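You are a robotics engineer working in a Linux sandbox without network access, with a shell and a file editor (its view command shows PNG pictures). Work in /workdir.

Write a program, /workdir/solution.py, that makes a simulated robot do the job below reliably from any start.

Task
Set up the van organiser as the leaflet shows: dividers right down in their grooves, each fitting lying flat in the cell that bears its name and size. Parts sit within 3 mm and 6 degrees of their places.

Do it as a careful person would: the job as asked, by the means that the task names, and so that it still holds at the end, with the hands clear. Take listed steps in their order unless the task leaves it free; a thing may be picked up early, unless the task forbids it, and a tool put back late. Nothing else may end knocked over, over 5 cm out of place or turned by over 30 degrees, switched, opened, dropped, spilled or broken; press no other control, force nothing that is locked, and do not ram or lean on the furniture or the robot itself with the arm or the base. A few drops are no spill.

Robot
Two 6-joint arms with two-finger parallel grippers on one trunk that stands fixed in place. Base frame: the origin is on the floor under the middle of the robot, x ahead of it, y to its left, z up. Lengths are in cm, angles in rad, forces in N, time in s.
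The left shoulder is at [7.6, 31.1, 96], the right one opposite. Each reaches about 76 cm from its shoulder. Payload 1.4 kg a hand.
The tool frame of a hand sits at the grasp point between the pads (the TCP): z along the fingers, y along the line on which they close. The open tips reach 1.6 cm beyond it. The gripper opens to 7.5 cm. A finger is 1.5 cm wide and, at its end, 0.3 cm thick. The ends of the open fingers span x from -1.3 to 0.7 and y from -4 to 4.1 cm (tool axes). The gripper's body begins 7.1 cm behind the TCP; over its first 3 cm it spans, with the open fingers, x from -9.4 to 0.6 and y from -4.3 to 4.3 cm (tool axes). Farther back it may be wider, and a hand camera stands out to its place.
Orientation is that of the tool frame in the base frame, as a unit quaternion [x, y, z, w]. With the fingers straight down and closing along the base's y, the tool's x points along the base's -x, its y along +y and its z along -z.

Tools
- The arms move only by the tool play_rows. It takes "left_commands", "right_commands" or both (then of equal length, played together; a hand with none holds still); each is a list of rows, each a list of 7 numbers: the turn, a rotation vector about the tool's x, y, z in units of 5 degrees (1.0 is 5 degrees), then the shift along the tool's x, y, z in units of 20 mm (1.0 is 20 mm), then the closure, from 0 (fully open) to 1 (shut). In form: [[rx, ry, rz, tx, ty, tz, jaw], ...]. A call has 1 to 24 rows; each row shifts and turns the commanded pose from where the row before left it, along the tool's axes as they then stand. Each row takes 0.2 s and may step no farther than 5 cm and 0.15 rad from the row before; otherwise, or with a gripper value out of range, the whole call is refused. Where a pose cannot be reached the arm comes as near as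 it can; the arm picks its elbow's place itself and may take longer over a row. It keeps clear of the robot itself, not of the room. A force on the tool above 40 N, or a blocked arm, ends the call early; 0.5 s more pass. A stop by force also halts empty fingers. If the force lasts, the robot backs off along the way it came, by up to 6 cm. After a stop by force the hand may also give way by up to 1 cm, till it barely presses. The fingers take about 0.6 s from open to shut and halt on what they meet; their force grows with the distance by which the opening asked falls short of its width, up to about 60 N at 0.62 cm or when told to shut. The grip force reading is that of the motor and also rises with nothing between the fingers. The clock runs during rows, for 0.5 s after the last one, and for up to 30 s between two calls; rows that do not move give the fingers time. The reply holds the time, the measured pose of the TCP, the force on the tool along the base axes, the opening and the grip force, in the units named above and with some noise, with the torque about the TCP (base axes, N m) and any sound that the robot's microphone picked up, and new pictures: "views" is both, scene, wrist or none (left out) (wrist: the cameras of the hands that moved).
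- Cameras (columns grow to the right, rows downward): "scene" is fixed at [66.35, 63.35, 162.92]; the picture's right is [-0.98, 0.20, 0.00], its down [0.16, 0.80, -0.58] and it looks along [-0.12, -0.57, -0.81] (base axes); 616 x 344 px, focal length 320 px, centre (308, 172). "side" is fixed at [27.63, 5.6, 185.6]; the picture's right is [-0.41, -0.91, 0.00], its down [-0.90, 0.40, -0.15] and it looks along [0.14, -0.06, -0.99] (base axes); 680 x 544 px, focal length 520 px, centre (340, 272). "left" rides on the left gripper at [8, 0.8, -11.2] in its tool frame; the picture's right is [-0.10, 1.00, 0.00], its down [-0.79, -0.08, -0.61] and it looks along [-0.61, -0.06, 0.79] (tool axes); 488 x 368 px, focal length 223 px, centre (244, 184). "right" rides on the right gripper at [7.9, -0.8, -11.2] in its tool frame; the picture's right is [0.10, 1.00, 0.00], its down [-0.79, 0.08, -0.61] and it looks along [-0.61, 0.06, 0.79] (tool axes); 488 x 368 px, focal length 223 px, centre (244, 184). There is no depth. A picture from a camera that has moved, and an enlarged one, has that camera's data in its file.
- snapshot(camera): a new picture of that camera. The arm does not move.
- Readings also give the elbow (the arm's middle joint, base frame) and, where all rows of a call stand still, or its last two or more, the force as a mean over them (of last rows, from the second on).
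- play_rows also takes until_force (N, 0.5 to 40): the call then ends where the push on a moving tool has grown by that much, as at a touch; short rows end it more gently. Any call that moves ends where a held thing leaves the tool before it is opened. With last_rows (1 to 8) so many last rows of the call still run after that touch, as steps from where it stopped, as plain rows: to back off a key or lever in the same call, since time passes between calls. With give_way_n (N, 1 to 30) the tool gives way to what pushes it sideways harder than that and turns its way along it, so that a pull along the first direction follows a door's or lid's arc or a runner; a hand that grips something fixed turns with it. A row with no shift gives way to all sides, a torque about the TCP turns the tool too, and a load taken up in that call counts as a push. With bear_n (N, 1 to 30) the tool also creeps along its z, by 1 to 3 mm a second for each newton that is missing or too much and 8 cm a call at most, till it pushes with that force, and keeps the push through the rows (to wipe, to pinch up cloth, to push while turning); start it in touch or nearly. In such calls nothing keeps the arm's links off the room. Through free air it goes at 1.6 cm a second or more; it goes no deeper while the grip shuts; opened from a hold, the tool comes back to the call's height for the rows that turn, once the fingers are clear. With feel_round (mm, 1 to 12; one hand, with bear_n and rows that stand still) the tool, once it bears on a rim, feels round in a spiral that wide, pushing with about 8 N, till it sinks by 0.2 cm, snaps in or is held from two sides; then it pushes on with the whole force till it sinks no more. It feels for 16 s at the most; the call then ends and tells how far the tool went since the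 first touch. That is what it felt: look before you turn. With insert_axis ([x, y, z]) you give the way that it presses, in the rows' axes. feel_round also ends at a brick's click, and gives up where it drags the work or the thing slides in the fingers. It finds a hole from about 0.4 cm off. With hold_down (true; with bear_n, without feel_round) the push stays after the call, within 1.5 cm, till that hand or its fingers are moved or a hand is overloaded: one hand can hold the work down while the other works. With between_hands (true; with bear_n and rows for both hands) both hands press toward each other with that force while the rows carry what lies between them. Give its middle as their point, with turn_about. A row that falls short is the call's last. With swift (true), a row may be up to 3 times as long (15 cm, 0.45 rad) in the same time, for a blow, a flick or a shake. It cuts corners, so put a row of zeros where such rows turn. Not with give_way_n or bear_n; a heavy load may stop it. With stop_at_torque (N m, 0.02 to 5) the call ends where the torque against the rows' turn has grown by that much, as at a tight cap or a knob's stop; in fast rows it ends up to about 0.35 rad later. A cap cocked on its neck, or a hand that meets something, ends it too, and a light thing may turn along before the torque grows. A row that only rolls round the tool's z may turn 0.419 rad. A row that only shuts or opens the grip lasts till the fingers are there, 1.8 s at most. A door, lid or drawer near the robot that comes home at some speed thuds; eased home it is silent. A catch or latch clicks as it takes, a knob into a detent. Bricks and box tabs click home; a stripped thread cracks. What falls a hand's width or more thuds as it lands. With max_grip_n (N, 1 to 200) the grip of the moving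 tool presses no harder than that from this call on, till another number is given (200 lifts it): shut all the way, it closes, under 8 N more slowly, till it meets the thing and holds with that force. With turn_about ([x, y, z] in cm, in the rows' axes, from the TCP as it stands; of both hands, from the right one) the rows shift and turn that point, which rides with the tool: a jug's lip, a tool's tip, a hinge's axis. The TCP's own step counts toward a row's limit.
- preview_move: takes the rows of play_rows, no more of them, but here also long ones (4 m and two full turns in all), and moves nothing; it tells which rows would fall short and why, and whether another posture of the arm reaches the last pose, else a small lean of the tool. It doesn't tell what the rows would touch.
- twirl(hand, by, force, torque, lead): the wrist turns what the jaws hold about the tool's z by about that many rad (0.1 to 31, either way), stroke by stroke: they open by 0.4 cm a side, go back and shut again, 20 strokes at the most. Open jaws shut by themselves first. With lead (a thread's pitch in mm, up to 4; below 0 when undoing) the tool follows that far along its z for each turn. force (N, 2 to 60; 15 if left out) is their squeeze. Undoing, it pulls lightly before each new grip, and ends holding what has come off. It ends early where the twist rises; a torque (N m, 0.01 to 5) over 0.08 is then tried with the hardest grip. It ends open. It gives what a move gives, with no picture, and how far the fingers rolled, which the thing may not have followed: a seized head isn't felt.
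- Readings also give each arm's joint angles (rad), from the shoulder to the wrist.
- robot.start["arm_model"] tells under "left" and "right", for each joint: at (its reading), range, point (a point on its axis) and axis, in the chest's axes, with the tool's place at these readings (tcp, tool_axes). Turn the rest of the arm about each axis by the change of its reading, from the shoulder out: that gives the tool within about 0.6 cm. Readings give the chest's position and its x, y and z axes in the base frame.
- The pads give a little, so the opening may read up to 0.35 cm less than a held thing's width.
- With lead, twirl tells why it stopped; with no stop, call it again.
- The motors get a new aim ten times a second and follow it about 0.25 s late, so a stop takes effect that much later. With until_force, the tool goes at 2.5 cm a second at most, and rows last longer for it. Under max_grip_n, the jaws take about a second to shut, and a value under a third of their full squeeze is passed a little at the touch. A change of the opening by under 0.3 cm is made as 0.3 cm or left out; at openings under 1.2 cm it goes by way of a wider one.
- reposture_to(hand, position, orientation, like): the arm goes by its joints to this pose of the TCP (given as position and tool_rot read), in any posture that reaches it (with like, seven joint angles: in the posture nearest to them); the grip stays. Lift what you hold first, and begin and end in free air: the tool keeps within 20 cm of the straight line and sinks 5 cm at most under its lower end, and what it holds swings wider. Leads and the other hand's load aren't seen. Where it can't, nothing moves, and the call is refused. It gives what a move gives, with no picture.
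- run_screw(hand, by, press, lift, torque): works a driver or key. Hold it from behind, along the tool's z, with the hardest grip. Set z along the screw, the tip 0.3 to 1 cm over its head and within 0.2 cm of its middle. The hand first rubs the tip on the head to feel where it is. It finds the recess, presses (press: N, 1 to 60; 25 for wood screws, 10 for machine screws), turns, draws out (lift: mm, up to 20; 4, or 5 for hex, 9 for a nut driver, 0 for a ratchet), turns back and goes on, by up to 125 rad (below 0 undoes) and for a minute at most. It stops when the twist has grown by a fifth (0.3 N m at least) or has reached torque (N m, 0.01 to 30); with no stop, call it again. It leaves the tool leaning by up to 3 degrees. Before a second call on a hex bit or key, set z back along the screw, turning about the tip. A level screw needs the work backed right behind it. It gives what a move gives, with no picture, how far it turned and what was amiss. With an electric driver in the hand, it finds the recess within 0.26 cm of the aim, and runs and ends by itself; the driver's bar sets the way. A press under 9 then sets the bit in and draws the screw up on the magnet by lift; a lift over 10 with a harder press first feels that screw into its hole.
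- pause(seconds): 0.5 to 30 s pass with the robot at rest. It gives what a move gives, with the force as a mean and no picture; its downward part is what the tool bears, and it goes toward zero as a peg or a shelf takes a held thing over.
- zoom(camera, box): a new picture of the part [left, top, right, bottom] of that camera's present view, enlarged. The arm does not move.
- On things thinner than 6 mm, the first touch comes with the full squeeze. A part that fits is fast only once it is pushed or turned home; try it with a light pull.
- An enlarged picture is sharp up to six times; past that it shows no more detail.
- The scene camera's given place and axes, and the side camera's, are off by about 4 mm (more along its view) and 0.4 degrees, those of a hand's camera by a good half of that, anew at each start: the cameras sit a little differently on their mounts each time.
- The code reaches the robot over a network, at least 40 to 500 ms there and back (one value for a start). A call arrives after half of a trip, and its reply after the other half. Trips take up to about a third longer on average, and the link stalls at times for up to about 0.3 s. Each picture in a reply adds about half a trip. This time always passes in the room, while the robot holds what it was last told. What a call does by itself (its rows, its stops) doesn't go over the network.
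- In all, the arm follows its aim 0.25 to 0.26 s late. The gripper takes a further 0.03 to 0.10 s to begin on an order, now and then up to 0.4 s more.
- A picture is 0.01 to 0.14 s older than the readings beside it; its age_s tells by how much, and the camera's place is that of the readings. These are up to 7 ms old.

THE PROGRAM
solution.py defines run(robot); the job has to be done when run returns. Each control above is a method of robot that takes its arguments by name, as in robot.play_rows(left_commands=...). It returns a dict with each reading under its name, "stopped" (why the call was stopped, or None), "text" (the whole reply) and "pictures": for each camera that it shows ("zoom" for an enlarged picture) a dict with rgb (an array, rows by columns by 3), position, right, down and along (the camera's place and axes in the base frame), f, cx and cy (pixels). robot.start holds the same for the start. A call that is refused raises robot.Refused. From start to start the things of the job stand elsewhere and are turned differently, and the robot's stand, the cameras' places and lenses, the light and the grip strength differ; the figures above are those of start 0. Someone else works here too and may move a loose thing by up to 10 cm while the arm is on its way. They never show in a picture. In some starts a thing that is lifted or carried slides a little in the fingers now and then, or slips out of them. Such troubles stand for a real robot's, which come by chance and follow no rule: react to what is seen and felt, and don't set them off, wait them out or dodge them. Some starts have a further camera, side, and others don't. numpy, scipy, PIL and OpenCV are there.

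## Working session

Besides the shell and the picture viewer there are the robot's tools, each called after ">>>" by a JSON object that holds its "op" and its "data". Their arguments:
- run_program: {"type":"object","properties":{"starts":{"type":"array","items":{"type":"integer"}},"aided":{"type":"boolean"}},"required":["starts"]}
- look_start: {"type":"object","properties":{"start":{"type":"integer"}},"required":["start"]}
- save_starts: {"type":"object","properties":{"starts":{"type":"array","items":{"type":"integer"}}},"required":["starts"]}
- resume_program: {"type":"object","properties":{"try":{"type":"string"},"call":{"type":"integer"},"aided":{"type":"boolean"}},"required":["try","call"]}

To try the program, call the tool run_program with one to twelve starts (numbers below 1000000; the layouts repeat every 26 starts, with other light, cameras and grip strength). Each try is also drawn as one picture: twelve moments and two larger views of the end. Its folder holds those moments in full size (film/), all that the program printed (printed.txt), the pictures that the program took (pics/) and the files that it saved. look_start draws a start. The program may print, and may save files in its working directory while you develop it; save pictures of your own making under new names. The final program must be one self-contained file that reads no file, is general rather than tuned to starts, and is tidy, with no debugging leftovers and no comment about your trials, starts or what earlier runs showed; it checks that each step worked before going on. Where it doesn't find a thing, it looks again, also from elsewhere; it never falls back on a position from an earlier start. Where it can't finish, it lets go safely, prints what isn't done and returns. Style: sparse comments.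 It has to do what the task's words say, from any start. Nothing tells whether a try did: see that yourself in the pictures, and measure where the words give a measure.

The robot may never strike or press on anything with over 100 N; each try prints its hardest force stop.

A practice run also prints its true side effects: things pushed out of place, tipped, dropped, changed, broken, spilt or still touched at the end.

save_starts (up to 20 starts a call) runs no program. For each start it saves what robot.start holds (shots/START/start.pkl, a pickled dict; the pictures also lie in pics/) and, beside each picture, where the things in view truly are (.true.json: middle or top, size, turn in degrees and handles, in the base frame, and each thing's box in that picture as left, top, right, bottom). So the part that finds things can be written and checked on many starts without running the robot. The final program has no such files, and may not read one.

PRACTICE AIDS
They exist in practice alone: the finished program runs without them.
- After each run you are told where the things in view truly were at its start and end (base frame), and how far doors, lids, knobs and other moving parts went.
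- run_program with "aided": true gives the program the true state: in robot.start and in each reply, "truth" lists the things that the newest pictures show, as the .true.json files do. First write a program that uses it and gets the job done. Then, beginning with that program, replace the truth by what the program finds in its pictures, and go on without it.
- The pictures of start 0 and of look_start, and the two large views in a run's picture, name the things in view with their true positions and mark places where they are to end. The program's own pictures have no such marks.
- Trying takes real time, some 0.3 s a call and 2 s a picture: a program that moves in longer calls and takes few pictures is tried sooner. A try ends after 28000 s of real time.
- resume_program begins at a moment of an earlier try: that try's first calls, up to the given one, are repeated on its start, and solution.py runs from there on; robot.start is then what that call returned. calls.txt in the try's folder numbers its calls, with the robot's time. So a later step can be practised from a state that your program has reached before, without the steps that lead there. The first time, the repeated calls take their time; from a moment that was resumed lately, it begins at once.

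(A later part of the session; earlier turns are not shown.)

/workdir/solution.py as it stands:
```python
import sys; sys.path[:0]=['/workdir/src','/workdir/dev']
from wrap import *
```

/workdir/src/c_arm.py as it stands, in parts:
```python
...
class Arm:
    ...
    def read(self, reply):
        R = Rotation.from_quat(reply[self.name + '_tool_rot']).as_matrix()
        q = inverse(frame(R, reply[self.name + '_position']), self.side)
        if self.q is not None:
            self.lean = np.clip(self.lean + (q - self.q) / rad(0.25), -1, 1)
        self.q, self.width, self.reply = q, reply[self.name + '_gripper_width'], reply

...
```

```bash
cd /workdir; cat src/e_find.py src/f_plan.py
```

```text
from d_view import *  #DEV

# ---------------------------------------------------------------- finding things

CELL = 0.25
MAP_X, MAP_Y = np.meshgrid(np.arange(-26, 40, CELL), np.arange(-60, 54, CELL), indexing='ij')


def ground_height(x, y):
    xy = np.stack([x, y], -1)
    board = TABLE[1, 2] * np.clip(box_distance(xy, BOARD[:, :2]) / 3 + 0.3, 0, 1)
    return np.where((np.abs(x) < HALF_X) & (np.abs(y) < HALF_Y), FLOOR, board)


def from_above(views, images, z):
    """The images' mean on the map, at height z; near and steep views count most."""
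    points = np.stack([MAP_X, MAP_Y, 0 * MAP_X + z], -1)
    total, count = 0, 0
    for view, image in zip(views, images):
        way = view.eye - points
        value = sample(image, view.project(points))
        weight = view.shows(points) * (value != 0) * (unit(way)[..., 2] ** 2 * 30 / norm(way, axis=-1)) ** 2
        total, count = total + weight * value, count + weight
    return np.float32(total / (count + 0.01))


def stencil(solids, size):
    """The solids round the origin, seen from above on the map's grid."""
    x, y = np.meshgrid(*[np.arange(-size, size + 0.01, CELL)] * 2, indexing='ij')
    points = np.c_[x.ravel(), y.ravel(), 0 * x.ravel()]
    return np.min([s.distance(points) for s in solids], 0).reshape(x.shape)


def best_match(image, kernels):
    """For each cell of the map, the best response to any of the kernels, and which that is."""
    responses = np.array([cv2.filter2D(image, -1, k * CELL ** 2, borderType=cv2.BORDER_CONSTANT) for k in kernels])
    return responses.max(0), responses.argmax(0)


def find_leaflet(views):
    """The pose of the middle of the leaflet's front foot, or None."""
    image = from_above(views, [v.grey for v in views], TABLE[1, 2])
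    yaws, kernels = rad(np.arange(-16, 17, 1.0)), []
    for yaw in yaws:
        u, v = np.meshgrid(np.arange(-11, 11.01, CELL), np.arange(-26, 26.01, CELL), indexing='ij')
        d = box_distance(np.stack([u, v], -1) @ rot(EZ * yaw)[:2, :2], np.array([[0, -21.5], [30, 21.5]]))
        kernels.append(np.where(d < 0, 1.0, -1.0) * (np.abs(d) < 1.2) * (u * np.cos(yaw) + v * np.sin(yaw) < 4))
    score, which = best_match(image, kernels)
    i = np.unravel_index(np.where(MAP_X > BOARD[1, 0], score, -1).argmax(), score.shape)
    dbg('leaflet', score[i], MAP_X[i], MAP_Y[i], np.degrees(yaws[which[i]]))  #DBG
    return flat(MAP_X[i], MAP_Y[i], TABLE[1, 2], yaws[which[i]]) if score[i] > 40 else None


def leaflet_solids(foot):
    lean = rad(20)
    face = foot @ frame(rot(EY * lean)) @ flat(1.2, 0, 15.5)
    return [Solid(face, (1.5, 21.9, 16)), Solid(foot @ flat(13, 0, 5), (9, 21.9, 5))]


def silhouette(view, solids):
    mask = np.zeros(view.covered.shape, np.float32)
    for solid in solids:
        points = solid.outline()
        depth = (points - view.eye) @ view.pose[:3, 2] - 3
        front, back = points[depth > 0], points[depth <= 0]
        share = depth[depth > 0, None] / (depth[depth > 0, None] - depth[depth <= 0])
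        if len(front):
            cut = front[:, None] + share[..., None] * (back - front[:, None])
            paint(mask, view.project(np.r_[front, cut.reshape(-1, 3)]))
    return mask


def edges_in_view(view, edges, others):
    points, along, out, kind = edges
    use = view.shows(points)
    near = [s for s in others if s.bounds[1, 2] > points[:, 2].min() and box_distance(points.mean(0), s.bounds) < 14]
    use &= ~hidden_by(near + view.screens, points, view.eye)
    points, uv = points[use], view.project(points[use])
    normal = unit(view.project(points + 0.01 * along[use]) - uv)[:, ::-1] * [-1, 1]
    normal *= np.where(dot(view.project(points + 0.01 * out[use]) - uv, normal) < 0, -1, 1)[:, None]
    return points, uv, normal, kind[use]


def by_colour(view, part, uv, normal, kind, reach):
    """Where along each normal the part's colour ends, in pixels, and how sure that is."""
    steps = np.linspace(-reach, reach, 25)
    total = np.cumsum(profiles(part.colour(view), uv, normal, steps, 1.0), 1) / 12
    top = total.max(1)
    sure = np.minimum(top, top - total[:, -1]).clip(0, 0.3) / 0.3
    return steps[total.argmax(1)] + reach / 24, (kind == 0) * sure


def by_contrast(view, part, uv, normal, kind, reach):
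    """Where along each normal the sharpest edge or dark line lies, in pixels, and how sure that is."""
    steps = np.arange(-int(2 * reach) - 5, int(2 * reach) + 6) * 0.5
    level = gaussian_filter1d(np.log(profiles(view.rgb, uv, normal, steps, 3.0) + 8), 1.3, axis=1)
    bright = level.mean(-1)
    step = level[:, 6:-2] - level[:, 2:-6]
    step = np.abs(step.mean(-1)) + 1.5 * norm(step - step.mean(-1, keepdims=True), axis=-1)
    line = (bright[:, :-8] + bright[:, 8:]) / 2 - bright[:, 4:-4]
    dark = np.minimum(bright[:, :-8], bright[:, 8:]) - bright[:, 4:-4]
    is_line = (kind == 2)[:, None]
    shift, strength = best_peak(np.where(is_line, line, step), np.where(is_line, 2 * dark, step), steps[4:-4], reach)
    return shift, (strength / 0.1).clip(0, 1) ** 2


def by_hue(view, part, uv, normal, kind, reach):
    """Where along each normal the yellow falls off, in pixels, and how sure that is."""
    steps = np.arange(-int(2 * reach) - 5, int(2 * reach) + 6) * 0.5
    rgb = gaussian_filter1d(profiles(view.rgb, uv, normal, steps, 1.5), 1.3, axis=1)
    level = rgb @ [0.15, 0.5, -1] / (rgb.mean((1, 2))[:, None] + 20)
    bright = np.log(rgb[..., :2].sum(-1) + 10)
    fall = np.where(kind[:, None] == 0, level[:, 2:-6] - level[:, 6:-2], np.abs(bright[:, 2:-6] - bright[:, 6:-2]))
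    inside = np.maximum(*[sample(view.yellow, uv[:, None] + (steps[4:-4, None] - d) * normal[:, None]) for d in (1, 2)])
    shift, strength = best_peak(fall, fall * (inside > -0.9), steps[4:-4], reach)
    return shift, (strength / 0.12).clip(0, 1) ** 2


def fit_part(part, pose, views, others, stages, spread, axes=np.eye(4)):
    """Moves a part's pose till its edges meet those in the views. Returns it and the share of the edges met.

    stages are pairs of a way to find edges and how far it looks.
    spread is the doubt of the pose given, along and about the axes, which ride with the part.
    """
    def misfit(view, local, found, normal, sure, scale):
        seen = apply(inv(view.pose) @ held, local)
        g = view.f / scale / seen[:, 2:] * np.c_[normal, -dot(normal, seen[:, :2]) / seen[:, 2]]
        g = g @ view.pose[:3, :3].T @ held[:3, :3]
        miss = dot(found - view.project(apply(held, local)), normal) / scale
        return np.c_[g, np.cross(local, g)], miss, sure, 0 * miss + 0.3 / scale

    start, back, share = pose @ axes, inv(axes), 0.0
    held = start
    for measure, reach in stages:
        sights = []
        for view in views:
            points, uv, normal, kind = edges_in_view(view, part.edges(held @ back, view.eye), others)
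            if len(points) >= 12:
                scale = view.f / ((points - view.eye) @ view.pose[:3, 2]).mean()
                shift, sure = measure(view, part, uv, normal, kind, max(reach * scale, 1.5))
                sights.append((view, apply(inv(held), points), uv + shift[:, None] * normal, normal, sure, scale))
        if not sights:
            return held @ back, 0.0
        for _ in range(4):
            J, miss, sure, blur = map(np.concatenate, zip(*[misfit(*sight) for sight in sights]))
            weight = sure / (1 + (miss / (0.4 * reach)) ** 2) ** 2 / (0.6 * reach + blur) ** 2
            H = J.T @ (J * weight[:, None]) + np.diag(1 / spread ** 2)
            held = held @ twist(np.linalg.solve(H, J.T @ (weight * miss) - untwist(inv(start) @ held) / spread ** 2))
        share = (sure * (np.abs(miss) < 0.35 * reach)).sum() / max(len(miss), 25)
    pose = held @ back
    return pose, (share + yellowness(pose, views, others)) / 2 if part.kind == 'divider' else share


def yellowness(pose, views, others):
    """The share of a divider's top edge, or of its face, that has its colour."""
    top = np.linspace([-4.3, 0, 1.8], [4.3, 0, 1.8], 20)
    shares = []
    for view, points in itertools.product(views, (apply(pose, top), apply(pose, Divider.points))):
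        seen = view.shows(points) & ~hidden_by(others + view.screens, points, view.eye)
        shares.append((seen & (sample(view.yellow, view.project(points)) > -0.5)).sum() / max(seen.sum(), 8))
    return np.reshape(shares, (-1, 2)).max(1).mean()


def best_fit(fits):
    return max(fits, key=lambda fit: fit[1])


ROUGH = [(by_colour, reach) for reach in (1.1, 1.0, 0.8, 0.6, 0.5)]
FINE = [(by_contrast, reach) for reach in (0.35, 0.3, 0.2, 0.15, 0.1)]
YELLOW = [(by_hue, reach) for reach in (1.0, 0.7, 0.5, 0.3, 0.2, 0.12, 0.1)]
SLID = np.array([1.5, 1.5, 0.03, 0.02, 0.02, 0.4])
LYING = np.array([0.5, 0.5, 0.005, 0.001, 0.001, 0.1])
NUDGED = np.array([0.6, 0.6, 0.06, 0.02, 0.02, 0.15])
LOOSE = np.array([1.5, 1.5, 0.4, 0.2, 0.2, 0.4])
GRIPPED = np.array([0.3, 0.1, 0.3, 0.05, 0.15, 0.04])
SWUNG = np.array([1.2, 0.2, 1.2, 0.1, 0.6, 0.1])
TOPPLED = np.array([0.5, 0.8, 0.8, 0.15, 0.15, 0.15])
EDGE_ON = np.array([0.08, 0.4, 0.08, 0.03, 0.008, 0.03])
IN_PLANE = np.array([1.0, 0.02, 1.0, 0.005, 0.25, 0.003])


def cover(part, pose, views, others):
    """The share of the part's outline that has its colour, less the share that hasn't, and how well it was seen."""
    total, count = 0, 1e-6
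    solids = part.solids(pose)
    near = [s for s in others if s.bounds[1, 2] > pose[2, 3] and box_distance(pose[:3, 3], s.bounds) < 12]
    for view in views:
        mask = silhouette(view, solids)
        way = view.eye - pose[:3, 3]
        front = [s for s in near if dot(np.clip(pose[:3, 3], *s.bounds)[:2] - pose[:2, 3], way[:2]) > 0]
        image = part.colour(view) * (1 - silhouette(view, front))
        uv = view.project(np.vstack([s.outline() for s in solids]))
        seen = (mask * (image != 0)).sum() / (mask.sum() + 1)
        weight = (seen * ((uv > 0) & (uv < view.size)).all(1).mean()) ** 6 * unit(way)[2] ** 2 * (30 / norm(way)) ** 2
        total, count = total + weight * (mask * image).sum() / (seen * mask.sum() + 1), count + weight
    return total / count, count


def find_fittings(parts, views, others):
    """Poses for those of the parts that show in the views and are none of the other solids."""
    thin = [np.ones((int(0.45 * v.f / v.eye[2]) + 1,) * 2) for v in views]
    standing = [s for s in others if s.bounds[1, 2] > 0.6]
    images = [cv2.morphologyEx(v.grey, cv2.MORPH_OPEN, k) * (1 - silhouette(v, standing)) for v, k in zip(views, thin)]
    ground = ground_height(MAP_X, MAP_Y)
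    image = from_above(views, images, ground + 1.1) - 0.1
    yaws = rad(np.arange(0, 360, 12))
    matches = []
    for part in parts:
        shapes = [stencil(part.solids(flat(0, 0, 0, yaw) @ flat(*-part.middle)), 5.5) for yaw in yaws]
        matches.append(best_match(image, [np.float32(d < -0.1) for d in shapes]))
    peak = np.max([score / area(part) ** 0.5 for part, (score, _) in zip(parts, matches)], 0)
    spots, scores, taken = [], [], []
    while len(spots) < len(parts) + 4 and peak.max() > 0.4:
        i = np.unravel_index(peak.argmax(), peak.shape)
        apart = np.hypot(MAP_X - MAP_X[i], MAP_Y - MAP_Y[i])
        near = best_views(views, np.array([MAP_X[i], MAP_Y[i], 1.0]), 3)
        poses, worth = [], []
        for part, (score, which) in zip(parts, matches):
            j = np.unravel_index(np.where(apart < 2.6, score, -99).argmax(), score.shape)
            pose = flat(MAP_X[j], MAP_Y[j], ground[j] + part.radius, yaws[which[j]]) @ flat(*-part.middle)
            share = 0
            if score[j] / area(part) ** 0.5 > 0.55 * peak[i]:
                fits = [fit_part(part, pose, [v], standing, ROUGH, SLID)[0] for v in near]
                covers = np.array([cover(part, p, [v], standing) for p, v in zip(fits, near)]).reshape(-1, 2)
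                share = covers[:, 0] @ covers[:, 1] / (covers[:, 1].sum() + 0.003)
                pose = fits[covers[:, 1].argmax()] if fits else pose
            poses.append(pose)
            worth.append((share - 0.05) * area(part))
        k = np.argmax(worth)
        middle = apply(poses[k], parts[k].middle[None])[0]
        if clearance(taken, poses[k][None], parts[k].balls)[0] > -1.2:
            taken += parts[k].solids(poses[k])
            spots.append((middle, poses))
            scores.append(worth)
        cells = np.c_[MAP_X[apart < 9], MAP_Y[apart < 9], 0 * apart[apart < 9] + middle[2]]
        peak[apart < 9] *= np.min([s.distance(cells) for s in parts[k].solids(poses[k])], 0) > 1.2
        peak[apart < 3] = 0
    scores = np.reshape(scores, (-1, len(parts)))
    dbg('spots', np.c_[np.reshape([m for m, _ in spots], (-1, 3)), scores].round(1))  #DBG
    return {parts[k]: spots[i][1][k] for i, k in zip(*linear_sum_assignment(-scores.clip(0))) if scores[i, k] > 0}


def best_views(views, point, count):
    ring = point + 4.0 * radial(np.arange(8) * np.pi / 4)[0]
    worth = np.array([v.shows(ring).mean() ** 4 * unit(v.eye - point)[2] ** 2 / norm(v.eye - point) ** 2 for v in views])
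    return [views[i] for i in np.argsort(-worth)[:count] if worth[i] > 0.1 * worth.max()]


def refine(part, pose, view, others, tray):
    """The exact pose of a fitting that lies about there, perhaps aslant, and the share of its edges that were met."""
    def fit(start, stages=ROUGH[2:] + FINE, spread=LOOSE):
        return fit_part(part, start, [view], others, stages, spread)

    best = fit(pose)
    middle = apply(pose, part.middle[None])[0]
    for axis in radial(np.arange(6) * np.pi / 3)[0]:
        if best[1] < 0.78:
            tilted = frame(rot(axis * 0.35), middle + 0.3 * EZ * (middle[2] < 0.7)) @ flat(*-middle) @ pose
            beside = laid_flat(part, moved(pose, 1.3 * axis), tray)
            best = best_fit([best, fit(tilted), fit(beside, ROUGH[1:] + FINE, SLID)])
    best = best_fit([best, fit(best[0], FINE)])
    level = laid_flat(part, best[0], tray)
    if abs(level[2, 3] - best[0][2, 3]) < 0.5 and gap(level, part.upright(best[0]))[1] < 0.08:
        lying = fit(level, FINE, LYING)
        return lying if lying[1] > best[1] - 0.08 else best
    return best


def laid_flat(part, pose, tray):
    """The pose of a fitting that lies flat on whatever is under it."""
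    pose = part.upright(pose)
    middle = apply(pose, part.middle[None])[0]
    height = TABLE[1, 2] * (box_distance(middle[:2], BOARD[:, :2]) > 0)
    if (np.abs(apply(inv(tray), middle[None])[0, :2]) < (HALF_X, HALF_Y)).all():
        height = FLOOR
    return flat(*middle[:2], height + part.radius, np.arctan2(pose[1, 0], pose[0, 0])) @ flat(*-part.middle)


def find_stray(part, views, alike, others, rng):
    """The pose of a part that may lie anyhow, or None. alike are the solids that might be taken for it."""
    def evidence(points):
        shown = np.array([view.shows(points) for view in views])
        values = np.array([sample(image, view.project(points)) for view, image in zip(views, images)])
        return np.float32((shown * values).sum(0) / (shown.sum(0) + 1))

    def score(poses):
        cells = np.round((apply(poses, part.points - part.middle) - corner) / 0.25).astype(int)
        return volume[tuple(np.clip(cells, 0, np.array(volume.shape) - 1).T)].mean(0)

    images = []
    for view in views:
        thin = np.ones((int(0.4 * view.f / view.eye[2]) + 1,) * 2)
        image = cv2.morphologyEx(part.colour(view), cv2.MORPH_OPEN, thin) if part.kind != 'divider' else part.colour(view)
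        image = np.maximum(image, 0.7 * silhouette(view, [s for s in others if s.bounds[1, 2] > 0.6]) - 1)
        images.append(np.where(cv2.dilate(silhouette(view, alike), thin) > 0, np.minimum(image, 0), image))
    x, y, z = np.meshgrid(MAP_X[::2, 0], MAP_Y[0, ::2], np.arange(-1, 7.1, 0.6), indexing='ij')
    rough = gaussian_filter(evidence(np.stack([x, y, z], -1)).clip(0) ** 2, (3, 3, 1.5), mode='constant')
    best = 0.25, None
    for _ in range(4):
        i = np.unravel_index(rough.argmax(), rough.shape)
        peak = np.array([x[i], y[i], z[i]])
        rough[np.hypot(x - x[i], y - y[i]) < 5] = 0
        corner = np.r_[peak[:2] - 8, -1.75]
        cells = corner + np.moveaxis(np.indices((65, 65, 52)), 0, -1) * 0.25
        near = [s for s in others if box_distance(peak, s.bounds) < 9]
        inside = np.min([s.distance(cells.reshape(-1, 3)) for s in near], 0).reshape(cells.shape[:3]) < -0.15
        volume = gaussian_filter(np.where(inside, -1, evidence(cells)), 0.6)
        poses = frame(Rotation.from_quat(rng.normal(size=(20000, 4))).as_matrix(), peak + rng.normal(0, 1.2, (20000, 3)))
        poses = poses[np.argsort(-score(poses))[:240]]
        for size in np.geomspace(0.7, 0.08, 14):
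            steps = twist(rng.normal(0, size, (16, len(poses), 6)) * [1, 1, 1, 0.3, 0.3, 0.3] * (np.arange(16) > 0)[:, None, None])
            scores = score((poses @ steps).reshape(-1, 4, 4)).reshape(16, -1)
            poses = (poses @ steps[scores.argmax(0), np.arange(len(poses))])[np.argsort(-scores.max(0))[:int(0.8 * len(poses))]]
        dbg('    stray', part.name, peak, scores.max(), poses[0, :3, 3])  #DBG
        if scores.max() > best[0]:
            best = scores.max(), part.upright(poses[0] @ flat(*-part.middle))
    return best[1]


def area(part):
    return 2 * part.radius * (len(part.arms) * part.reach - (len(part.arms) - 2) * part.radius)

from b_things import *  #DEV

# ---------------------------------------------------------------- planning

LIFT = 5.0


def grasp_costs(arm, grasps, pose, solids, spare=0.05):
    """The cost of each grasp on a part at this pose; infinite where the hand can't be there."""
    tools = pose @ grasps.pose
    back = moved(tools, 2.0 * grasps.away @ pose[:3, :3].T)
    room = joint_room(arm.joints(tools))
    cost = np.full(len(tools), np.inf)
    ok = np.nonzero(room > spare)[0]
    if len(ok):
        room[ok] = np.minimum(room[ok], joint_room(arm.joints(moved(tools[ok], EZ * (LIFT + 0.5)))))
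        ok = ok[room[ok] > spare]
        free = clearance(solids, tools[ok], hand_balls(grasps.width[ok] + PLAY, arm.side), 1.0)
        ok, free = ok[free > 0], free[free > 0]
        free = np.minimum(free, clearance(solids, back[ok], hand_balls(grasps.width[ok] + PLAY, arm.side), 1.0))
        cost[ok] = np.where(free > 0, 5 * np.exp(-np.abs(free) / 0.2) + 3 * np.exp(-room[ok] / 0.09), np.inf)
    return cost


class Move:
    def __init__(self, cost=np.inf, arm=None, grasp=None, place=None):
        self.cost, self.arm, self.grasp, self.place = cost, arm, grasp, place


def cheapest(cost, count):
    best = np.argsort(cost)[:count]
    return best[np.isfinite(np.take(cost, best))]


def plan_move(arms, part, target, solids, stages, direct, avoid):
    """The next move of a part: to its target if one grasp will do, else to the best of the stages on the way."""
    g = part.grasps
    first = {arm: g.cost + avoid(arm, g) + grasp_costs(arm, g, part.pose, solids) for arm in arms}
    last = {arm: g.cost + grasp_costs(arm, g, target, solids) for arm in arms}
    best = Move()
    for arm, turn in itertools.product(arms * direct, part.turns):
        i = cheapest(first[arm], 8000 // len(part.turns))
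        cost = first[arm][i] + grasp_costs(arm, g[i], target @ turn, solids)
        if len(i) and cost.min() < best.cost:
            best = Move(cost.min(), arm, g[i[cost.argmin()]], target @ turn)
    if best.cost < 4.5:
        return best
    picks = {arm: varied(g, first[arm]) for arm in arms}
    puts = {arm: varied(g, last[arm]) for arm in arms}
    for stage in stages:
        def options(choice, costs):
            for arm, turn in itertools.product(arms, part.turns):
                i = choice[arm]
                if len(i):
                    cost = costs[arm][i] + grasp_costs(arm, g[i], stage @ turn, solids)
                    yield Move(cost.min(), arm, g[i[cost.argmin()]], stage @ turn)

        move = min(options(picks, first), key=lambda m: m.cost, default=Move())
        if move.cost + 2 < best.cost:
            move.cost += 1 + min([30] + [m.cost for m in options(puts, last)])
            best = min(best, move, key=lambda m: m.cost)
    return best


def varied(grasps, cost, count=40):
    """Cheap grasps that differ from one another."""
    chosen, cost = [], cost.copy()
    while len(chosen) < count and np.isfinite(cost.min()):
        i = cost.argmin()
        chosen.append(i)
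        unlike = norm(grasps.pose[:, :3, :3] - grasps.pose[i, :3, :3], axis=(1, 2))
        cost += 1.5 * np.exp(-unlike / 0.4)
        cost[i] = np.inf
    return np.array(chosen, int)


def free_places(part, solids, arms, tray, rng, count=70):
    """Places where a fitting can lie for a while, those that both hands reach well first."""
    x, y = grid(np.arange(-14.5, 8, 1.0), np.arange(-38, 39, 1.0))
    outside = (np.abs(x) > HALF_X + 2) | (np.abs(y) > HALF_Y + 2)
    spots = np.c_[x, y, 0 * x][outside]
    cells = apply(tray, np.array([[-ROW, -y, FLOOR] for y, _ in CELLS.values()]))
    spots = np.r_[spots[rng.integers(len(spots), size=1500)], np.repeat(cells, 25, 0)]
    R = rot(np.outer(rng.integers(24, size=len(spots)) * np.pi / 12, EZ))
    poses = frame(R, spots + EZ * part.radius - R @ part.middle)
    standing = [s for s in solids if s.bounds[1, 2] > FLOOR + 0.05]
    room = clearance(standing, poses, part.balls)
    poses = poses[(room > 0.6) & (poses[:, 0, 3] > BOARD[0, 0] + (6 if part.kind == 'coupling' else 1.8))]
    far = np.max([norm(poses[:, :2, 3] - arm.shoulder[:2], axis=1) for arm in arms], 0)
    near = np.min([norm(poses[:, :2, 3] - arm.shoulder[:2], axis=1) for arm in arms], 0)
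    order = np.argsort(np.where(np.arange(len(far)) % 3, far, near + 15) + rng.normal(0, 4, len(far)))
    return poses[order[:count]]


def viewpoint(arm, point, distance, solids, unlike=(), side_wanted=EZ):
    """Joints from which the camera looks at a point, if possible from another side than the eyes in unlike."""
    slant, side, roll, ahead = grid(rad(np.arange(4, 62, 8)), rad(np.arange(0, 360, 30)), rad(np.arange(0, 360, 20)),
                                    (0.25, 0.42))
    way = np.c_[np.sin(slant) * np.cos(side), np.sin(slant) * np.sin(side), np.cos(slant)]
    R = rot(np.cross(EZ, way) * (slant / np.sin(slant))[:, None]) @ rot(np.outer(roll, EZ)) @ DOWN
    tools = frame(R @ rot(np.outer(-ahead, EX)), point + distance * way) @ inv(arm.model.mount)
    q = arm.joints(tools)
    cost = 6 * (1 - way @ side_wanted) + 0.1 * norm(q - arm.q, axis=1) + 0.6 * (1 + tools[:, 2, 2]) - ahead + 0.1 * q[:, 5] ** 2
    cost += sum(1.5 * np.exp(-(norm(way - unit(eye - point), axis=1) / 0.4) ** 2) for eye in unlike)
    ok = cheapest(np.where(joint_room(q) > 0.08, cost, np.inf), 900)
    ok = ok[clearance(solids, tools[ok], hand_balls(7.5, arm.side), 3.0) > 2.9] if len(ok) else ok
    return q[ok[0]] if len(ok) else None


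def route(arm, goal, solids, balls):
    """Joint poses by way of which the hand and its load get to the goal, with the more room the farther from the ends."""
    def spare(stops):
        path = arm.model.tool(np.vstack([np.linspace(a, b, 40) for a, b in zip([arm.q, *stops], stops)]))
        room = clearance(solids, path, balls, 2.5)
        way = np.r_[0, np.cumsum(norm(np.diff(path[:, :3, 3], axis=0), axis=1))]
        wanted = np.minimum(room[0] + 0.12 * way, room[-1] + 0.12 * (way[-1] - way)).clip(None, 2.5) - 0.25
        return (room - wanted).min() - 9 * (room.min() < min(room[0] - 0.25, room[-1] - 0.25, 0.3))

    best = spare([goal]), [goal]
    tools = arm.model.tool(np.array([arm.q, goal]))
    for up, back in ((3, 0), (6, 0), (4, 6), (8, 6), (10, 0), (10, 12), (5, 14), (14, 8)):
        if best[0] > 0:
            break
        inward = unit((arm.shoulder - tools[:, :3, 3]) * [1, 1, 0])
        via = np.clip(arm.joints(moved(tools, EZ * up + back * inward)), LIMITS[:, 0] + 0.08, LIMITS[:, 1] - 0.08)
        for stops in ([via[0], goal], [via[1], goal], [*via, goal]):
            least = spare(stops)
            if least > min(best[0] + 0.05, 0) and best[0] <= 0:
                best = least, stops
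    if best[0] < -0.3: dbg('TIGHT route', best[0], tools[:, :3, 3].ravel())  #DBG
    if best[0] < -9:
        raise Trouble('no free way for the hand')
    return best[1]
```

```bash
cd /workdir; cat src/g_look.py; cat src/dbgtool.py
```

```text
from e_find import *  #DEV
from f_plan import *  #DEV

# ---------------------------------------------------------------- getting about and looking

class Bench:
    """The two arms, what they have seen and how they get about."""

    def __init__(self, robot):
        self.robot, self.rng = robot, np.random.default_rng(0)
        pictures = robot.start['pictures']
        tray = rough_tray([View(p, camera_pose(p)) for name, p in pictures.items() if name in ('scene', 'side')], WORK_AREA)
        self.arms = [Arm(robot, name, inv(tray)) for name in ('left', 'right')]
        self.dividers = [Divider(groove(row, y)) for row, ys in GROOVES.items() for y in ys]
        self.fittings = [Fitting(kind, size) for size in (22, 15) for kind in CELLS]
        self.parts = self.dividers + self.fittings
        self.fixed = [Solid.upright(box) for box in (BOARD, TABLE, NEIGHBOURS, *RAILS, *CHOCKS)]
        self.tray, self.tray_lost, self.slide = np.eye(4), False, np.zeros(3)
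        self.unseen = [Solid.upright([[-22, -56, 0], [24, 50, 5]])]
        self.leaflet = [Solid.upright([[18, -40, 0], [45, 40, 30]])]
        self.trunk = [Solid.upright(TRUNK).placed(inv(tray))]
        self.busy = None

    @property
    def clock(self):
        return max(arm.reply['clock'] for arm in self.arms)

    def other(self, arm):
        return self.arms[arm is self.arms[0]]

    @staticmethod
    def shapes(parts, but=None):
        return [s for p in parts if p is not but and p.pose is not None for s in p.solids(p.pose)]

    def solids(self, but=None):
        return self.fixed + self.leaflet + [wall.placed(self.tray) for wall in TRAY] + self.shapes(self.parts, but)

    def obstacles(self, arm):
        unseen = self.unseen * any(part.pose is None for part in self.parts)
        return self.solids(arm.load) + self.other(arm).solids() + self.trunk + unseen

    def in_tray(self, pose):
        return pose is not None and (np.abs((inv(self.tray) @ pose)[:2, 3]) < (HALF_X, HALF_Y)).all()

    def shift_tray(self, tray):
        for part in self.parts:
            if self.in_tray(part.pose):
                part.pose = tray @ inv(self.tray) @ part.pose
        self.tray = tray
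        for arm in self.arms:
            arm.carry()

    def park(self, arm):
        goal = inverse(frame(DOWN, (23, 48 * arm.side, 100)), arm.side)
        if np.abs(goal - arm.q).max() > 0.1:
            self.travel(arm, goal)

    def use(self, arm):
        self.park(self.other(arm))
        self.busy = arm

    def travel(self, arm, goal):
        balls, load = hand_balls(max(arm.width, 7.5 * (1 - arm.closure)), arm.side), arm.load
        if load:
            balls = np.r_[hand_balls(arm.width, arm.side), np.c_[apply(arm.grip, load.balls[:, :3]), load.balls[:, 3]]]
        for q in route(arm, goal, self.obstacles(arm), balls):
            arm.swing(q)

    def sight(self, arm, picture):
        """The camera's pose on the tray, from the picture, and its covariance, which is None if the tray isn't seen."""
        back, sure = inv(self.tray), len(arm.model.sights) >= 4
        guess = back @ arm.tool @ arm.model.mount
        view = View(picture, guess, arm.model.mount, arm.width)
        solids = [solid.placed(back) for solid in self.shapes(self.parts) + self.other(arm).solids()]
        dump('look', arm.name, arm.q, arm.lean, arm.width, picture, solids, guess, arm.reply.get('truth'), self.slide, arm.model.base0, arm.model.mount0, bool(arm.load))  #DBG
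        covariance, missing = fit_tray(view, solids, sure and not self.tray_lost) if arm.model.sights else (None, False)
        for _ in range(3 * (missing or self.tray_lost or not sure)):
            if covariance is None:
                view.pose = guess
                search_tray(view, self.rng)
                covariance, _ = fit_tray(view, solids)
                lifted = np.abs(apply(guess @ inv(view.pose), WALLS[:, 0])[:, 2]).max() > 1.5
                covariance = None if lifted and sure else covariance
        self.tray_lost = covariance is None and (self.tray_lost or (missing and sure))
        dbg('      look', arm.name, 'no tray' if covariance is None else ((view.pose @ inv(guess) @ back @ arm.tool)[:3, 3] - (back @ arm.tool)[:3, 3]) * 10, getattr(view, 'quality', ''), 'MISSING' * int(missing))  #DBG
        return view.pose, covariance

    def learn(self, arm, camera, covariance):
        """Shares the error of the camera's expected pose between the arm's model and the tray's place."""
        G = untwist(inv(camera) @ twist(np.eye(6)[[0, 1, 5]] * 1e-4) @ camera).T * 1e4
        miss = untwist(inv(self.tray @ camera) @ arm.tool @ arm.model.mount)
        wide, doubt = np.diag([2, 2, 0.1]) ** 2, np.diag([0.15] * 3 + [0.004] * 3) ** 2
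        x, y, yaw = wide @ G.T @ np.linalg.solve(covariance + doubt + G @ wide @ G.T, miss)
        if self.slide.any() and (np.hypot(x, y) > 0.6 or abs(yaw) > 0.025):
            dbg('SHOVED', x, y, yaw)  #DBG
            self.shift_tray(self.tray @ flat(x, y, 0, yaw))
        G = G * self.slide
        x, y, yaw = self.slide * (G.T @ arm.model.learn(arm.q, arm.lean, self.tray @ camera, covariance + G @ G.T))
        self.shift_tray(self.tray @ flat(x, y, 0, yaw))

    def look(self, arm, guide=True):
        """A picture from the hand. Only a guide corrects what is known; else the picture is posed by the tray."""
        arm.send([], 1, views='wrist')
        picture = arm.reply['pictures'][arm.name]
        camera, covariance = self.sight(arm, picture)
        if guide and covariance is not None:
            self.learn(arm, camera, covariance)
        pose = arm.tool @ arm.model.mount if guide else self.tray @ camera
        view = View(picture, pose, arm.model.mount, arm.width, self.tray)
        view.picture = picture; view.truth = arm.reply.get('truth'); view.width = arm.width; watch_truth(view.truth)  #DBG
        return view

    def find_tray(self, arms):
        """If the tray is no longer where it was, looks for it from high up."""
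        views = []
        for y in (0, 0, 14, -14):
            if self.tray_lost:
                arm = self.aim(arms, apply(self.tray, y * EY[None])[0], (37, 33, 29), [view.eye for view in views])
                views += [self.look(arm)] if arm else []
                if arm and self.tray_lost:
                    self.shift_tray(rough_tray(views, np.zeros(3)))
                    self.look(arm)
                dbg('FIND TRAY', self.tray[:3, 3], self.tray_lost)  #DBG
        if self.tray_lost:
            raise Hopeless('the tray was not found')

    def look_closely(self, arm, part, guide=True):
        """An enlarged picture of where the part is thought to be."""
        view = self.look(arm, guide)
        if self.tray_lost:
            raise Trouble('the tray has moved')
        uv = view.project(np.vstack([s.outline() for s in part.solids(part.pose)]))
        low, high = np.clip([uv.min(0), uv.max(0)], 0, view.size)
        margin = 1.3 * view.f / norm(part.pose[:3, 3] - view.eye)
        half = view.size * np.clip((((high - low) / 2 + margin) / view.size).max(), 1 / 12, 1 / 2)
        middle = np.clip((low + high) / 2, half, view.size - half)
        reply = self.robot.zoom(camera=arm.name, box=[int(round(v)) for v in np.r_[middle - half, middle + half]])
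        close = View(reply['pictures']['zoom'], view.pose, view.mount, arm.width, self.tray)
        close.picture = reply['pictures']['zoom']; close.truth = view.truth; close.width = arm.width  #DBG
        return close

    def aim(self, arms, point, distances, unlike=(), side=EZ):
        """Brings the camera of the first of the arms that can to look at a point. Returns that arm, or None."""
        for arm, distance in itertools.product(arms, distances):
            q = viewpoint(arm, point, distance, self.obstacles(arm), unlike, side)
            if q is not None:
                with contextlib.suppress(Trouble):
                    if not self.other(arm).load:
                        self.use(arm)
                    arm.closure = 1.0
                    self.travel(arm, q)
                    return arm
        return None

    def nearest(self, point):
        return sorted(self.arms, key=lambda arm: norm(arm.shoulder - point) - 8 * (arm is self.busy))

    def calibrate(self, arm):
        """Looks at the tray from several sides till the arm's model is good."""
        eyes = []
        for x, y, distance in ((-3, 3, 33), (-4, 8, 26), (0, -2, 28), (-5, 9, 22), (2, 6, 24), (-4, 2, 22), (0, 0, 32),
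                               (-5, 12, 30), (-5, -4, 30), (0, 8, 28)):
            if len(arm.model.sights) < 6 and self.aim([arm], np.array([x, y * arm.side, 0.0]), [distance], eyes):
                eyes.append(self.look(arm).eye)
        if len(arm.model.sights) < 4:
            raise Hopeless('the tray was not found')

    def sweep(self, arm, earlier=()):
        """Pictures of this arm's half of the bench."""
        spots = (-13, 10), (-11, 35), (12, 36), (13, 22), (-2, 46), (15, 0)
        eyes = [view.eye for view in earlier]
        return [self.look(arm) for x, y in spots if self.aim([arm], np.array([x, y * arm.side, 0.0]), [31], eyes)]

    def survey(self):
        views = []
        for arm in self.arms[::-1]:
            self.calibrate(arm)
            views += self.sweep(arm)
        self.slide = np.array([0.1, 0.1, 0.005])
        foot = find_leaflet(views)
        if foot is not None:
            self.leaflet = leaflet_solids(foot)
        for divider, y in zip(self.dividers, RACK_Y):
            divider.pose = flat(RACK_X, y, Divider.HALF[2])
        for part, pose in find_fittings(self.fittings, views, self.solids()).items():
            part.pose = pose

    def inspect(self, part):
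        """Takes a close look at a part and corrects its pose; False if it isn't about there."""
        pose, share = (self.inspect_divider if part.kind == 'divider' else self.inspect_fitting)(part)
        if share < part.PROOF:
            self.lose(part)
        else:
            part.pose = part.upright(pose)
        return part.pose is not None

    def view_of(self, part, side=EZ):
        """A list with a close view of the part, from elsewhere than the last ones; empty if none can be had."""
        middle = apply(part.pose, part.middle[None])[0]
        arm = self.aim(self.nearest(middle), middle, (22, 19, 27, 33), part.eyes[-2:], side)
        views = [self.look_closely(arm, part)] if arm else []
        part.eyes += [view.eye for view in views]
        return views

    def inspect_fitting(self, part):
        best = part.pose, 0.0
        for _ in range(3):
            for view in self.view_of(part) if best[1] < 0.78 else ():
                fit = refine(part, part.pose, view, self.solids(part), self.tray)
                note('inspect', view, part, *fit, self.solids(part))  #DBG
                best = best_fit([best, fit])
                part.pose = best[0] if best[1] > part.PROOF else part.pose
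        return best

    def inspect_divider(self, part):
        """Seen from both sides. A divider that is about in a groove and about down is right in it."""
        views = [view for way in (0.6, -0.6) for view in self.view_of(part, unit(EZ + way * part.pose[:3, 1] * [1, 1, 0]))]
        for view in views * int(self.in_tray(part.pose)):
            view.pose = self.tray @ inv(view.tray) @ view.pose
        others, seats = self.solids(part), self.tray @ SEATS
        pose, share = best_fit(fit_part(part, part.pose, views, others, s + YELLOW[:5], TOPPLED) for s in ([], ROUGH))
        for view in views: note('inspect', view, part, pose, share, others)  #DBG
        seated = (np.abs(untwist(inv(seats) @ pose)) < (0.8, 0.4, 0.25, 0.2, 0.05, 0.1)).all(1)
        return seats[seated.argmax()] if seated.any() else pose, share

    @staticmethod
    def lose(part):
        part.pose, part.last = None, part.pose[:3, 3] * [1, 1, 0]

    def search(self, part):
        """Looks for a part, first round where it last was and then all over the bench, twice."""
        views = []
        for wide in (False, True, True)[part.last is None:]:
            if wide:
                for arm in self.nearest(np.zeros(3)):
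                    views += self.sweep(arm, views)
            else:
                for out in radial(np.arange(5) * 2 * np.pi / 5)[0]:
                    eyes = [view.eye for view in views]
                    arm = self.aim(self.nearest(part.last), part.last + 3 * out, (30, 25, 35), eyes, unit(EZ + 0.5 * out))
                    views += [self.look(arm)] if arm else []
            dump('search', [(v.picture, v.pose, v.mount, v.width, v.tray) for v in views], views[-1].truth, part.name, [(p.name, p.pose) for p in self.parts], self.tray, self.leaflet)  #DBG
            if part.kind == 'divider':
                part.pose = find_stray(part, views, self.leaflet + self.shapes(self.dividers), self.solids(), self.rng)
            else:
                self.match_fittings(views)
            if part.pose is not None and self.inspect(part):
                return True
        return False

    def match_fittings(self, views):
        """Gives up the fittings whose places show empty, and finds all that are missing, large ones first."""
        for part in self.fittings:
            if part.pose is not None:
                share, weight = cover(part, part.pose, views, self.solids(part))
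                dbg('    cover', part.name, share, weight)  #DBG
                if weight > 0.5 and share < -0.1:
                    self.lose(part)
        for part in sorted(self.fittings, key=area, reverse=True):
            if part.pose is None:
                alike = self.fixed[2:3] + self.leaflet + self.shapes(self.fittings)
                part.pose = find_stray(part, views, alike, self.solids(), self.rng)
import pickle, numpy as np, builtins
from PIL import Image
np.set_printoptions(precision=2,suppress=True,linewidth=200)
_f=None
def dbg(*a):
    global _f
    if _f is None: _f=open('log.txt','a')
    print(*[round(float(x),3) if isinstance(x,(float,np.floating)) else x for x in a],file=_f,flush=True)
def dump(*a):
    with open('dump.pkl','ab') as f: pickle.dump(a,f)
def loads(run):
    out=[]
    with open(f'/workdir/runs/{run}/dump.pkl','rb') as f:
        while True:
            try: out.append(pickle.load(f))
            except EOFError: return out
builtins.dbg=dbg;builtins.dump=dump
```

```bash
cd /workdir; cat src/h_job.py
```

```text
from g_look import *  #DEV

# ---------------------------------------------------------------- the job

PATIENCE = 7000  # seconds


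class Job(Bench):
    def opening(self, arm, tool, away, width, part):
        """As wide as the fingers can open here with room to spare."""
        tools = moved(tool, np.outer((0, 1, 2), away))
        rooms = [clearance(self.solids(part), tools, hand_balls(width + play, arm.side), 0.3).min() + 0.01 * play
                 for play in (PLAY, 1.4, 2.0)]
        return min(7.5, width + (PLAY, 1.4, 2.0)[np.argmax(rooms)])

    def home_in(self, arm, part):
        """Corrects the pose of a part that the hand is about to take."""
        view, others = self.look_closely(arm, part), self.solids(part)
        if part.kind == 'divider':
            pose, share = fit_part(part, part.pose, [view], others, YELLOW, EDGE_ON)
        else:
            pose, share = best_fit(fit_part(part, part.pose, [view], others, s, NUDGED) for s in (FINE, ROUGH[2:] + FINE))
        note('home', view, part, pose, share, others)  #DBG
        if share < part.PROOF - 0.1:
            raise Trouble(f'the {part.name} has gone')
        part.pose = pose

    def pick(self, part, move):
        arm, grasp, planned = move.arm, move.grasp, part.pose
        tips = apply(grasp.pose, 1.2 * EZ[None])

        def stance(back, up=0):
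            """The planned grasp, following the part's place and heading but not its slant."""
            turn = rot(EZ * rotvec(part.pose[:3, :3] @ planned[:3, :3].T)[2]) @ planned[:3, :3]
            R = turn @ grasp.pose[:3, :3]
            return frame(R, apply(part.pose, tips)[0] - 1.2 * R[:, 2] + back * turn @ grasp.away + up * EZ)

        self.use(arm)
        width = self.opening(arm, stance(0), planned[:3, :3] @ grasp.away, grasp.width, part)
        arm.closure = 1 - width / 7.5
        self.travel(arm, arm.joints(stance(2.5, 2.5)))
        for back in (2.5, 0):
            self.home_in(arm, part)
            room = clearance(self.solids(part), stance(0)[None], hand_balls(width, arm.side))[0]
            if room < -0.2 or gap(planned, part.pose)[1] > 0.15 or joint_room(arm.joints(stance(0))) < 0.01:
                raise Trouble(f'the {part.name} lies differently')
            arm.line(stance(back), 0.7)
            arm.settle(stance(back), EZ, tries=4 if back else 6)
        dbg('    at', (untwist(inv(stance(0)) @ arm.tool) * [10, 10, 10, 57, 57, 57]).round(1))  #DBG
        if gap(arm.tool, stance(0))[0] > 0.7:
            raise Trouble('the hand met something')
        arm.open_to(0)
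        dbg('    shut', arm.width, grasp.width, (untwist(inv(stance(0)) @ arm.tool) * [10, 10, 10, 57, 57, 57]).round(1))  #DBG
        if not max(0.07, grasp.width - 0.5) < arm.width < grasp.width + (0.04 if grasp.width < 3 else 0.3):
            arm.open_to(width)
            raise Trouble(f'the {part.name} was missed')
        grip = inv(arm.tool) @ part.pose
        arm.take(part, moved(grip, -EY * apply(grip, tips)[0, 1]))
        low = arm.tool
        self.rise(arm)
        if part.kind == 'divider' and self.in_tray(planned):
            self.look(arm)
            if self.tray_lost:
                arm.line(low, 0.5, free=False)
                raise Trouble('the divider is stuck in the tray')

    def rise(self, arm):
        """Straight up, till the fingers and what they hold are over the tray's rim."""
        part = arm.load
        lowest = min(s.bounds[0, 2] for s in part.solids(part.pose)) if part else arm.tool[2, 3] - 1.6
        if lowest < FLOOR + LIFT:
            arm.line(moved(arm.tool, EZ * max(1.5, FLOOR + LIFT - lowest)))

    def fit_held(self, arm, views, tries):
        """The first good fit of the held part by ever wider searches, or else the best."""
        part = arm.load
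        pose, share, others = part.pose, 0.0, self.solids(part)
        for stages, spread in tries:
            if share < part.PROOF + 0.12:
                fit = fit_part(part, part.pose, views, others, stages, spread, inv(arm.grip) @ flat(0, 0, 1.2))
                pose, share = fit if fit[1] > share + 0.1 else (pose, share)
        for view in views: note('grip', view, part, pose, share, others)  #DBG
        return pose, share

    def check_grip(self, arm):
        """Whether the hand's own camera shows the fitting about where it was in the fingers."""
        part = arm.load
        pose, share = self.fit_held(arm, [self.look_closely(arm, part)], [(FINE, GRIPPED / 2), (FINE, GRIPPED)])
        if share > part.PROOF:
            arm.take(part, inv(arm.tool) @ pose)
        return share > part.PROOF

    def check_from_side(self, arm):
        """Sees with the other hand how the part sits in the fingers."""
        part = arm.load
        if part.kind == 'divider':
            self.look(arm)
            views, tries = [], [(stages + YELLOW[2:], IN_PLANE) for stages in ([], ROUGH)]
        else:
            views, tries = [self.look_closely(arm, part)], [(FINE, GRIPPED), (ROUGH + FINE, 3 * GRIPPED), (2 * ROUGH + FINE, SWUNG)]
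        views.append(self.look_closely(self.other(arm), part, guide=False))
        views[-1].screens = arm.solids()
        pose, share = self.fit_held(arm, views, tries)
        if share > part.PROOF - 0.1:
            arm.take(part, inv(arm.tool) @ pose)

    def lay(self, arm, part, place, careful):
        def stance(up):
            return moved(place() @ inv(arm.grip), up * EZ)

        arm.line(stance(0.9), 0.7)
        if not self.check_grip(arm) and careful:
            raise Trouble(f'the {part.name} has slid in the fingers')
        arm.line(stance(0.1), 0.5)
        arm.settle(stance(0.04), apply(arm.grip, part.middle[None])[0], (0.06, 0.06, 0.08, 0.03, 0.03, 0.02))
        dbg('    down', (untwist(inv(place()) @ part.pose) * [10, 10, 10, 57, 57, 57]).round(1), arm.reply[arm.name + '_wrist_force'])  #DBG
        if part.pose[2, 3] > place()[2, 3] + 0.6:
            raise Trouble(f'the {part.name} does not go down')

    def slot(self, arm, part, place):
        """The near corner goes in first and up to its wall, so that the far corner clears the other wall."""
        near = -np.sign(place()[:3, 0] @ self.tray[:3, 0])
        corners = Divider.HALF * [[near, 0, -1], [-near, 0, -1]]

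        def stance(depth, shift, lean):
            turn = frame(rot(EY * near * rad(lean)), corners[0] + [near * shift, 0, RIM - FLOOR - depth])
            return place() @ turn @ flat(*-corners[0]) @ inv(arm.grip)

        arm.line(stance(-0.5, -0.2, 5), 0.5)
        self.check_from_side(arm)
        point = apply(arm.grip, corners)[0]
        arm.settle(stance(-0.3, -0.2, 5), point, (0.08, 0.06, 0.15, 0.03, 0.012, 0.012))
        for depth, shift, lean, tries in ((0.4, -0.2, 5, 2), (0.42, 0.12, 5, 2), (1.3, 0.18, 5, 0), (2.3, 0.2, 0, 0)):
            goal = stance(depth, shift, lean)
            arm.line(goal, 0.3, free=False)
            arm.settle(goal, point, (0.12, 0.15, 0.12, 0.04, 0.02, 0.02), tries)
            short = apply(arm.tool, point[None])[0] - apply(goal, point[None])[0]
            dbg('    slot', depth, (short * 10).round(1), (untwist(inv(goal) @ arm.tool)[3:] * 57).round(1), arm.reply[arm.name + '_wrist_force'], truly(self, arm))  #DBG
            if depth < 2 and (short[2] > 0.7 or abs(short[1]) > 0.4):
                raise Trouble('the divider is not in its groove')
        self.check_from_side(arm)
        ends = apply(inv(place()) @ part.pose, corners) - corners
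        dbg('    ends', ends.ravel() * 10)  #DBG
        if np.abs(ends[:, 1]).max() > 0.3 or ends[:, 2].max() > 2.6:
            raise Trouble('the divider is not in its groove')

    def stages(self, part, cells=True):
        """Places where a part can wait."""
        if part.kind != 'divider':
            places = free_places(part, self.solids(part), self.arms, self.tray, self.rng)
            return [place for place in places if cells or not self.in_tray(place)]
        places = self.tray @ np.array([groove(-1, y) for y in SPARE_GROOVES])
        return places[clearance(self.shapes(self.parts, part), places, part.balls) > 0.5]

    def place_for_grip(self, arm, grasp, places):
        """The best of the places for the held part as it sits in the fingers, or None."""
        part = arm.load
        held = Grasps(inv(arm.grip)[None], grasp.away[None], np.array([grasp.width - 0.4]), 0)
        options = [place @ turn for place in places for turn in part.turns]
        solids = self.solids(part)
        best = cheapest([grasp_costs(arm, held, moved(place, 0.15 * EZ), solids, 0.01)[0] for place in options], 1)
        return options[best[0]] if len(best) else None

    def place(self, part, move):
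        """Sets the held part down as planned or, if that won't work, wherever it can wait."""
        arm, spot, tray = move.arm, move.place, move.tray

        def place():
            return self.tray @ inv(tray) @ spot if self.in_tray(spot) else spot

        for attempt in range(7):
            try:
                self.find_tray([arm])
                if attempt > 3 or self.place_for_grip(arm, move.grasp, [place()]) is None:
                    spare = self.place_for_grip(arm, move.grasp, self.stages(part))
                    spot, tray = (spot, tray) if spare is None else (spare, self.tray)
                    self.use(arm)
                self.travel(arm, arm.joints(moved(place() @ inv(arm.grip), (LIFT + 0.3) * EZ)))
                if part.kind == 'divider' or not self.check_grip(arm):
                    side = unit(EZ - 1.1 * arm.side * self.tray[:3, 1])
                    self.aim([self.other(arm)], part.pose[:3, 3] - 1.8 * EZ, (29, 33, 38, 25), side=side)
                    self.check_from_side(arm)
                if self.place_for_grip(arm, move.grasp, [place()]) is None and attempt < 2:
                    raise Trouble(f'the {part.name} has slid in the fingers')
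                self.slot(arm, part, place) if part.kind == 'divider' else self.lay(arm, part, place, attempt < 1)
                break
            except Trouble as trouble:
                dbg('TROUBLE placing', part.name, trouble)  #DBG
                if not arm.holding:
                    raise trouble
                self.rise(arm)
        else:
            raise Trouble(f'the {part.name} could not be set down')
        away = place()[:3, :3] @ move.grasp.away
        arm.load, part.pose = None, place()
        if part.kind != 'divider':
            arm.open_to(arm.width + 0.4, rest=5)  # a gap so small that nothing rolls away
        arm.open_to(self.opening(arm, arm.tool, away, move.grasp.width, part))
        arm.line(moved(arm.tool, 2.5 * away), 0.7)
        self.rise(arm)

    def let_go(self):
        """Lowers whatever is held till it touches, opens and brings the hands up."""
        for arm in self.arms:
            with contextlib.suppress(Trouble):
                if arm.holding:
                    steps = moved(arm.tool, -np.outer(np.arange(0.25, 25, 0.25), EZ))
                    free = clearance(self.solids(arm.load), steps @ arm.grip, arm.load.balls) > 0
                    arm.line(steps[free.argmin()], 0.5, free=False)
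            with contextlib.suppress(Trouble):
                if arm.load:
                    if not arm.holding:
                        self.lose(arm.load)
                    arm.load = None
                    arm.open_to(arm.width + PLAY)
                self.rise(arm)

    def shift(self, part, direct=True):
        """One pick and place, towards the part's target."""
        def avoid(arm, grasps):
            return sum(4 * np.exp(-norm(grasps.pose[:, :3, :3] - pose[:3, :3], axis=(1, 2)) / 0.4)
                       for failed, pose in part.failed if failed is arm)

        move = plan_move(self.arms, part, self.tray @ part.target, self.solids(part), self.stages(part, direct), direct, avoid)
        if move.arm is None:
            raise Trouble(f'the hands cannot get at the {part.name}')
        move.tray = self.tray
        dbg('PUT', part.name, move.arm.name, round(move.cost, 1), 'from', part.pose[:3, 3].round(1), 'to', move.place[:3, 3].round(1), 'w', move.grasp.width, 'z', (part.pose @ move.grasp.pose)[:3, 2], max(a.reply['clock'] for a in self.arms))  #DBG
        part.failed.append((move.arm, move.grasp.pose))
        self.pick(part, move)
        self.place(part, move)
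        part.failed.pop()

    def in_place(self, part, share=1.0):
        """Whether a part is within that share of the allowed error."""
        if part.pose is None:
            return False
        targets = self.tray @ part.target @ part.turns
        target = targets[gap(targets, part.pose)[1].argmin()]
        off = apply(inv(target) @ part.pose, part.middle[None])[0] - part.middle
        return norm(off) < 0.3 * share and gap(target, part.pose)[1] < rad(6) * share

    def locate(self, part):
        if self.clock > PATIENCE:
            raise Hopeless('it is taking too long')
        self.find_tray(self.arms)
        return (part.pose is not None and self.inspect(part)) or self.search(part)

    def set_aside(self, part):
        for _ in range(3):
            try:
                return self.locate(part) and self.shift(part, direct=False)
            except Trouble as trouble:
                dbg('TROUBLE', part.name, trouble)  #DBG
                self.let_go()

    def is_done(self, part, share):
        """Whether a part is seen in its place. One that seems only just off gets a second look."""
        return any(self.locate(part) and self.in_place(part, share) for k in range(2) if k == 0 or self.in_place(part, 2.2))

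    def put(self, part, share):
        """Looks and moves by turns till the part is seen in its place. Returns how many moves it began."""
        for moves in range(9):
            try:
                if self.is_done(part, share if moves < 3 else 0.87) or part.pose is None or moves == 8:
                    dbg('DONE', part.name, moves, self.clock)  #DBG
                    break
                target = (self.tray @ part.target)[None]
                blocking = [other for other in self.parts if other is not part and not self.in_place(other)
                            and clearance(self.shapes([other]), target, part.balls)[0] < -0.1]
                self.set_aside(blocking[0]) if blocking else self.shift(part)
            except Trouble as trouble:
                dbg('TROUBLE', part.name, trouble)  #DBG
                self.let_go()
        return moves

    def work(self):
        self.survey()
        for part in self.fittings:
            with contextlib.suppress(Trouble):
                if part.kind == 'coupling' and self.locate(part) and abs(part.pose[2, 0]) > 0.1:
                    self.set_aside(part)
        for share in (0.7, 0.87, 0.87, 0.87):
            dbg('ROUND')  #DBG
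            if not sum(self.put(part, share) for part in self.parts):
                break

    def finish(self):
        self.let_go()
        for arm in self.arms:
            with contextlib.suppress(Trouble):
                self.park(arm)
        left = [part.name for part in self.parts if not self.in_place(part)]
        print('Not in place: ' + ', '.join(left) if left else 'All dividers and fittings are in place.')


def run(robot):
    job = Job(robot)
    try:
        job.work()
    except (Trouble, Hopeless, robot.Refused) as trouble:
        print(f'Stopped: {trouble}.')
    job.finish()
```

```bash
cd /workdir; cp -r src /tmp/src_ctx5; cat > dev/build.py <<'EOF'
import sys,re
if len(sys.argv)>1 and sys.argv[1]=='dev':
    open('/workdir/solution.py','w').write("import sys; sys.path[:0]=['/workdir/src','/workdir/dev']\nfrom wrap import *\n");sys.exit()
out=''
for m in 'a_base b_things c_arm d_view e_find f_plan g_look h_job'.split():
    lines=[l for l in open(f'/workdir/src/{m}.py').read().split('\n') if not l.rstrip().endswith(('#DEV','#DBG'))]
    out+='\n'.join(lines).strip('\n')+'\n\n\n'
out=re.sub(r'\n{4,}','\n\n\n',out).rstrip('\n')+'\n'
dest=sys.argv[1] if len(sys.argv)>1 else '/workdir/solution.py'
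open(dest,'w').write(out)
compile(out,dest,'exec');print(len(out.split('\n')),'lines')
EOF
python3 dev/build.py /tmp/sol.py; python3 -m pyflakes /tmp/sol.py 2>&1 | head; grep -n "dbg\|dump\|note(" /tmp/sol.py; ls runs | tail -5; du -sh runs; df -h /workdir | tail -1
```

```text
1909 lines
python3.13: No module named pyflakes
016_start4
016_start9
017_start9
018_start3
018_start7
3.8G	runs
/dev/vda        252G  5.6G   76G   7% /
```

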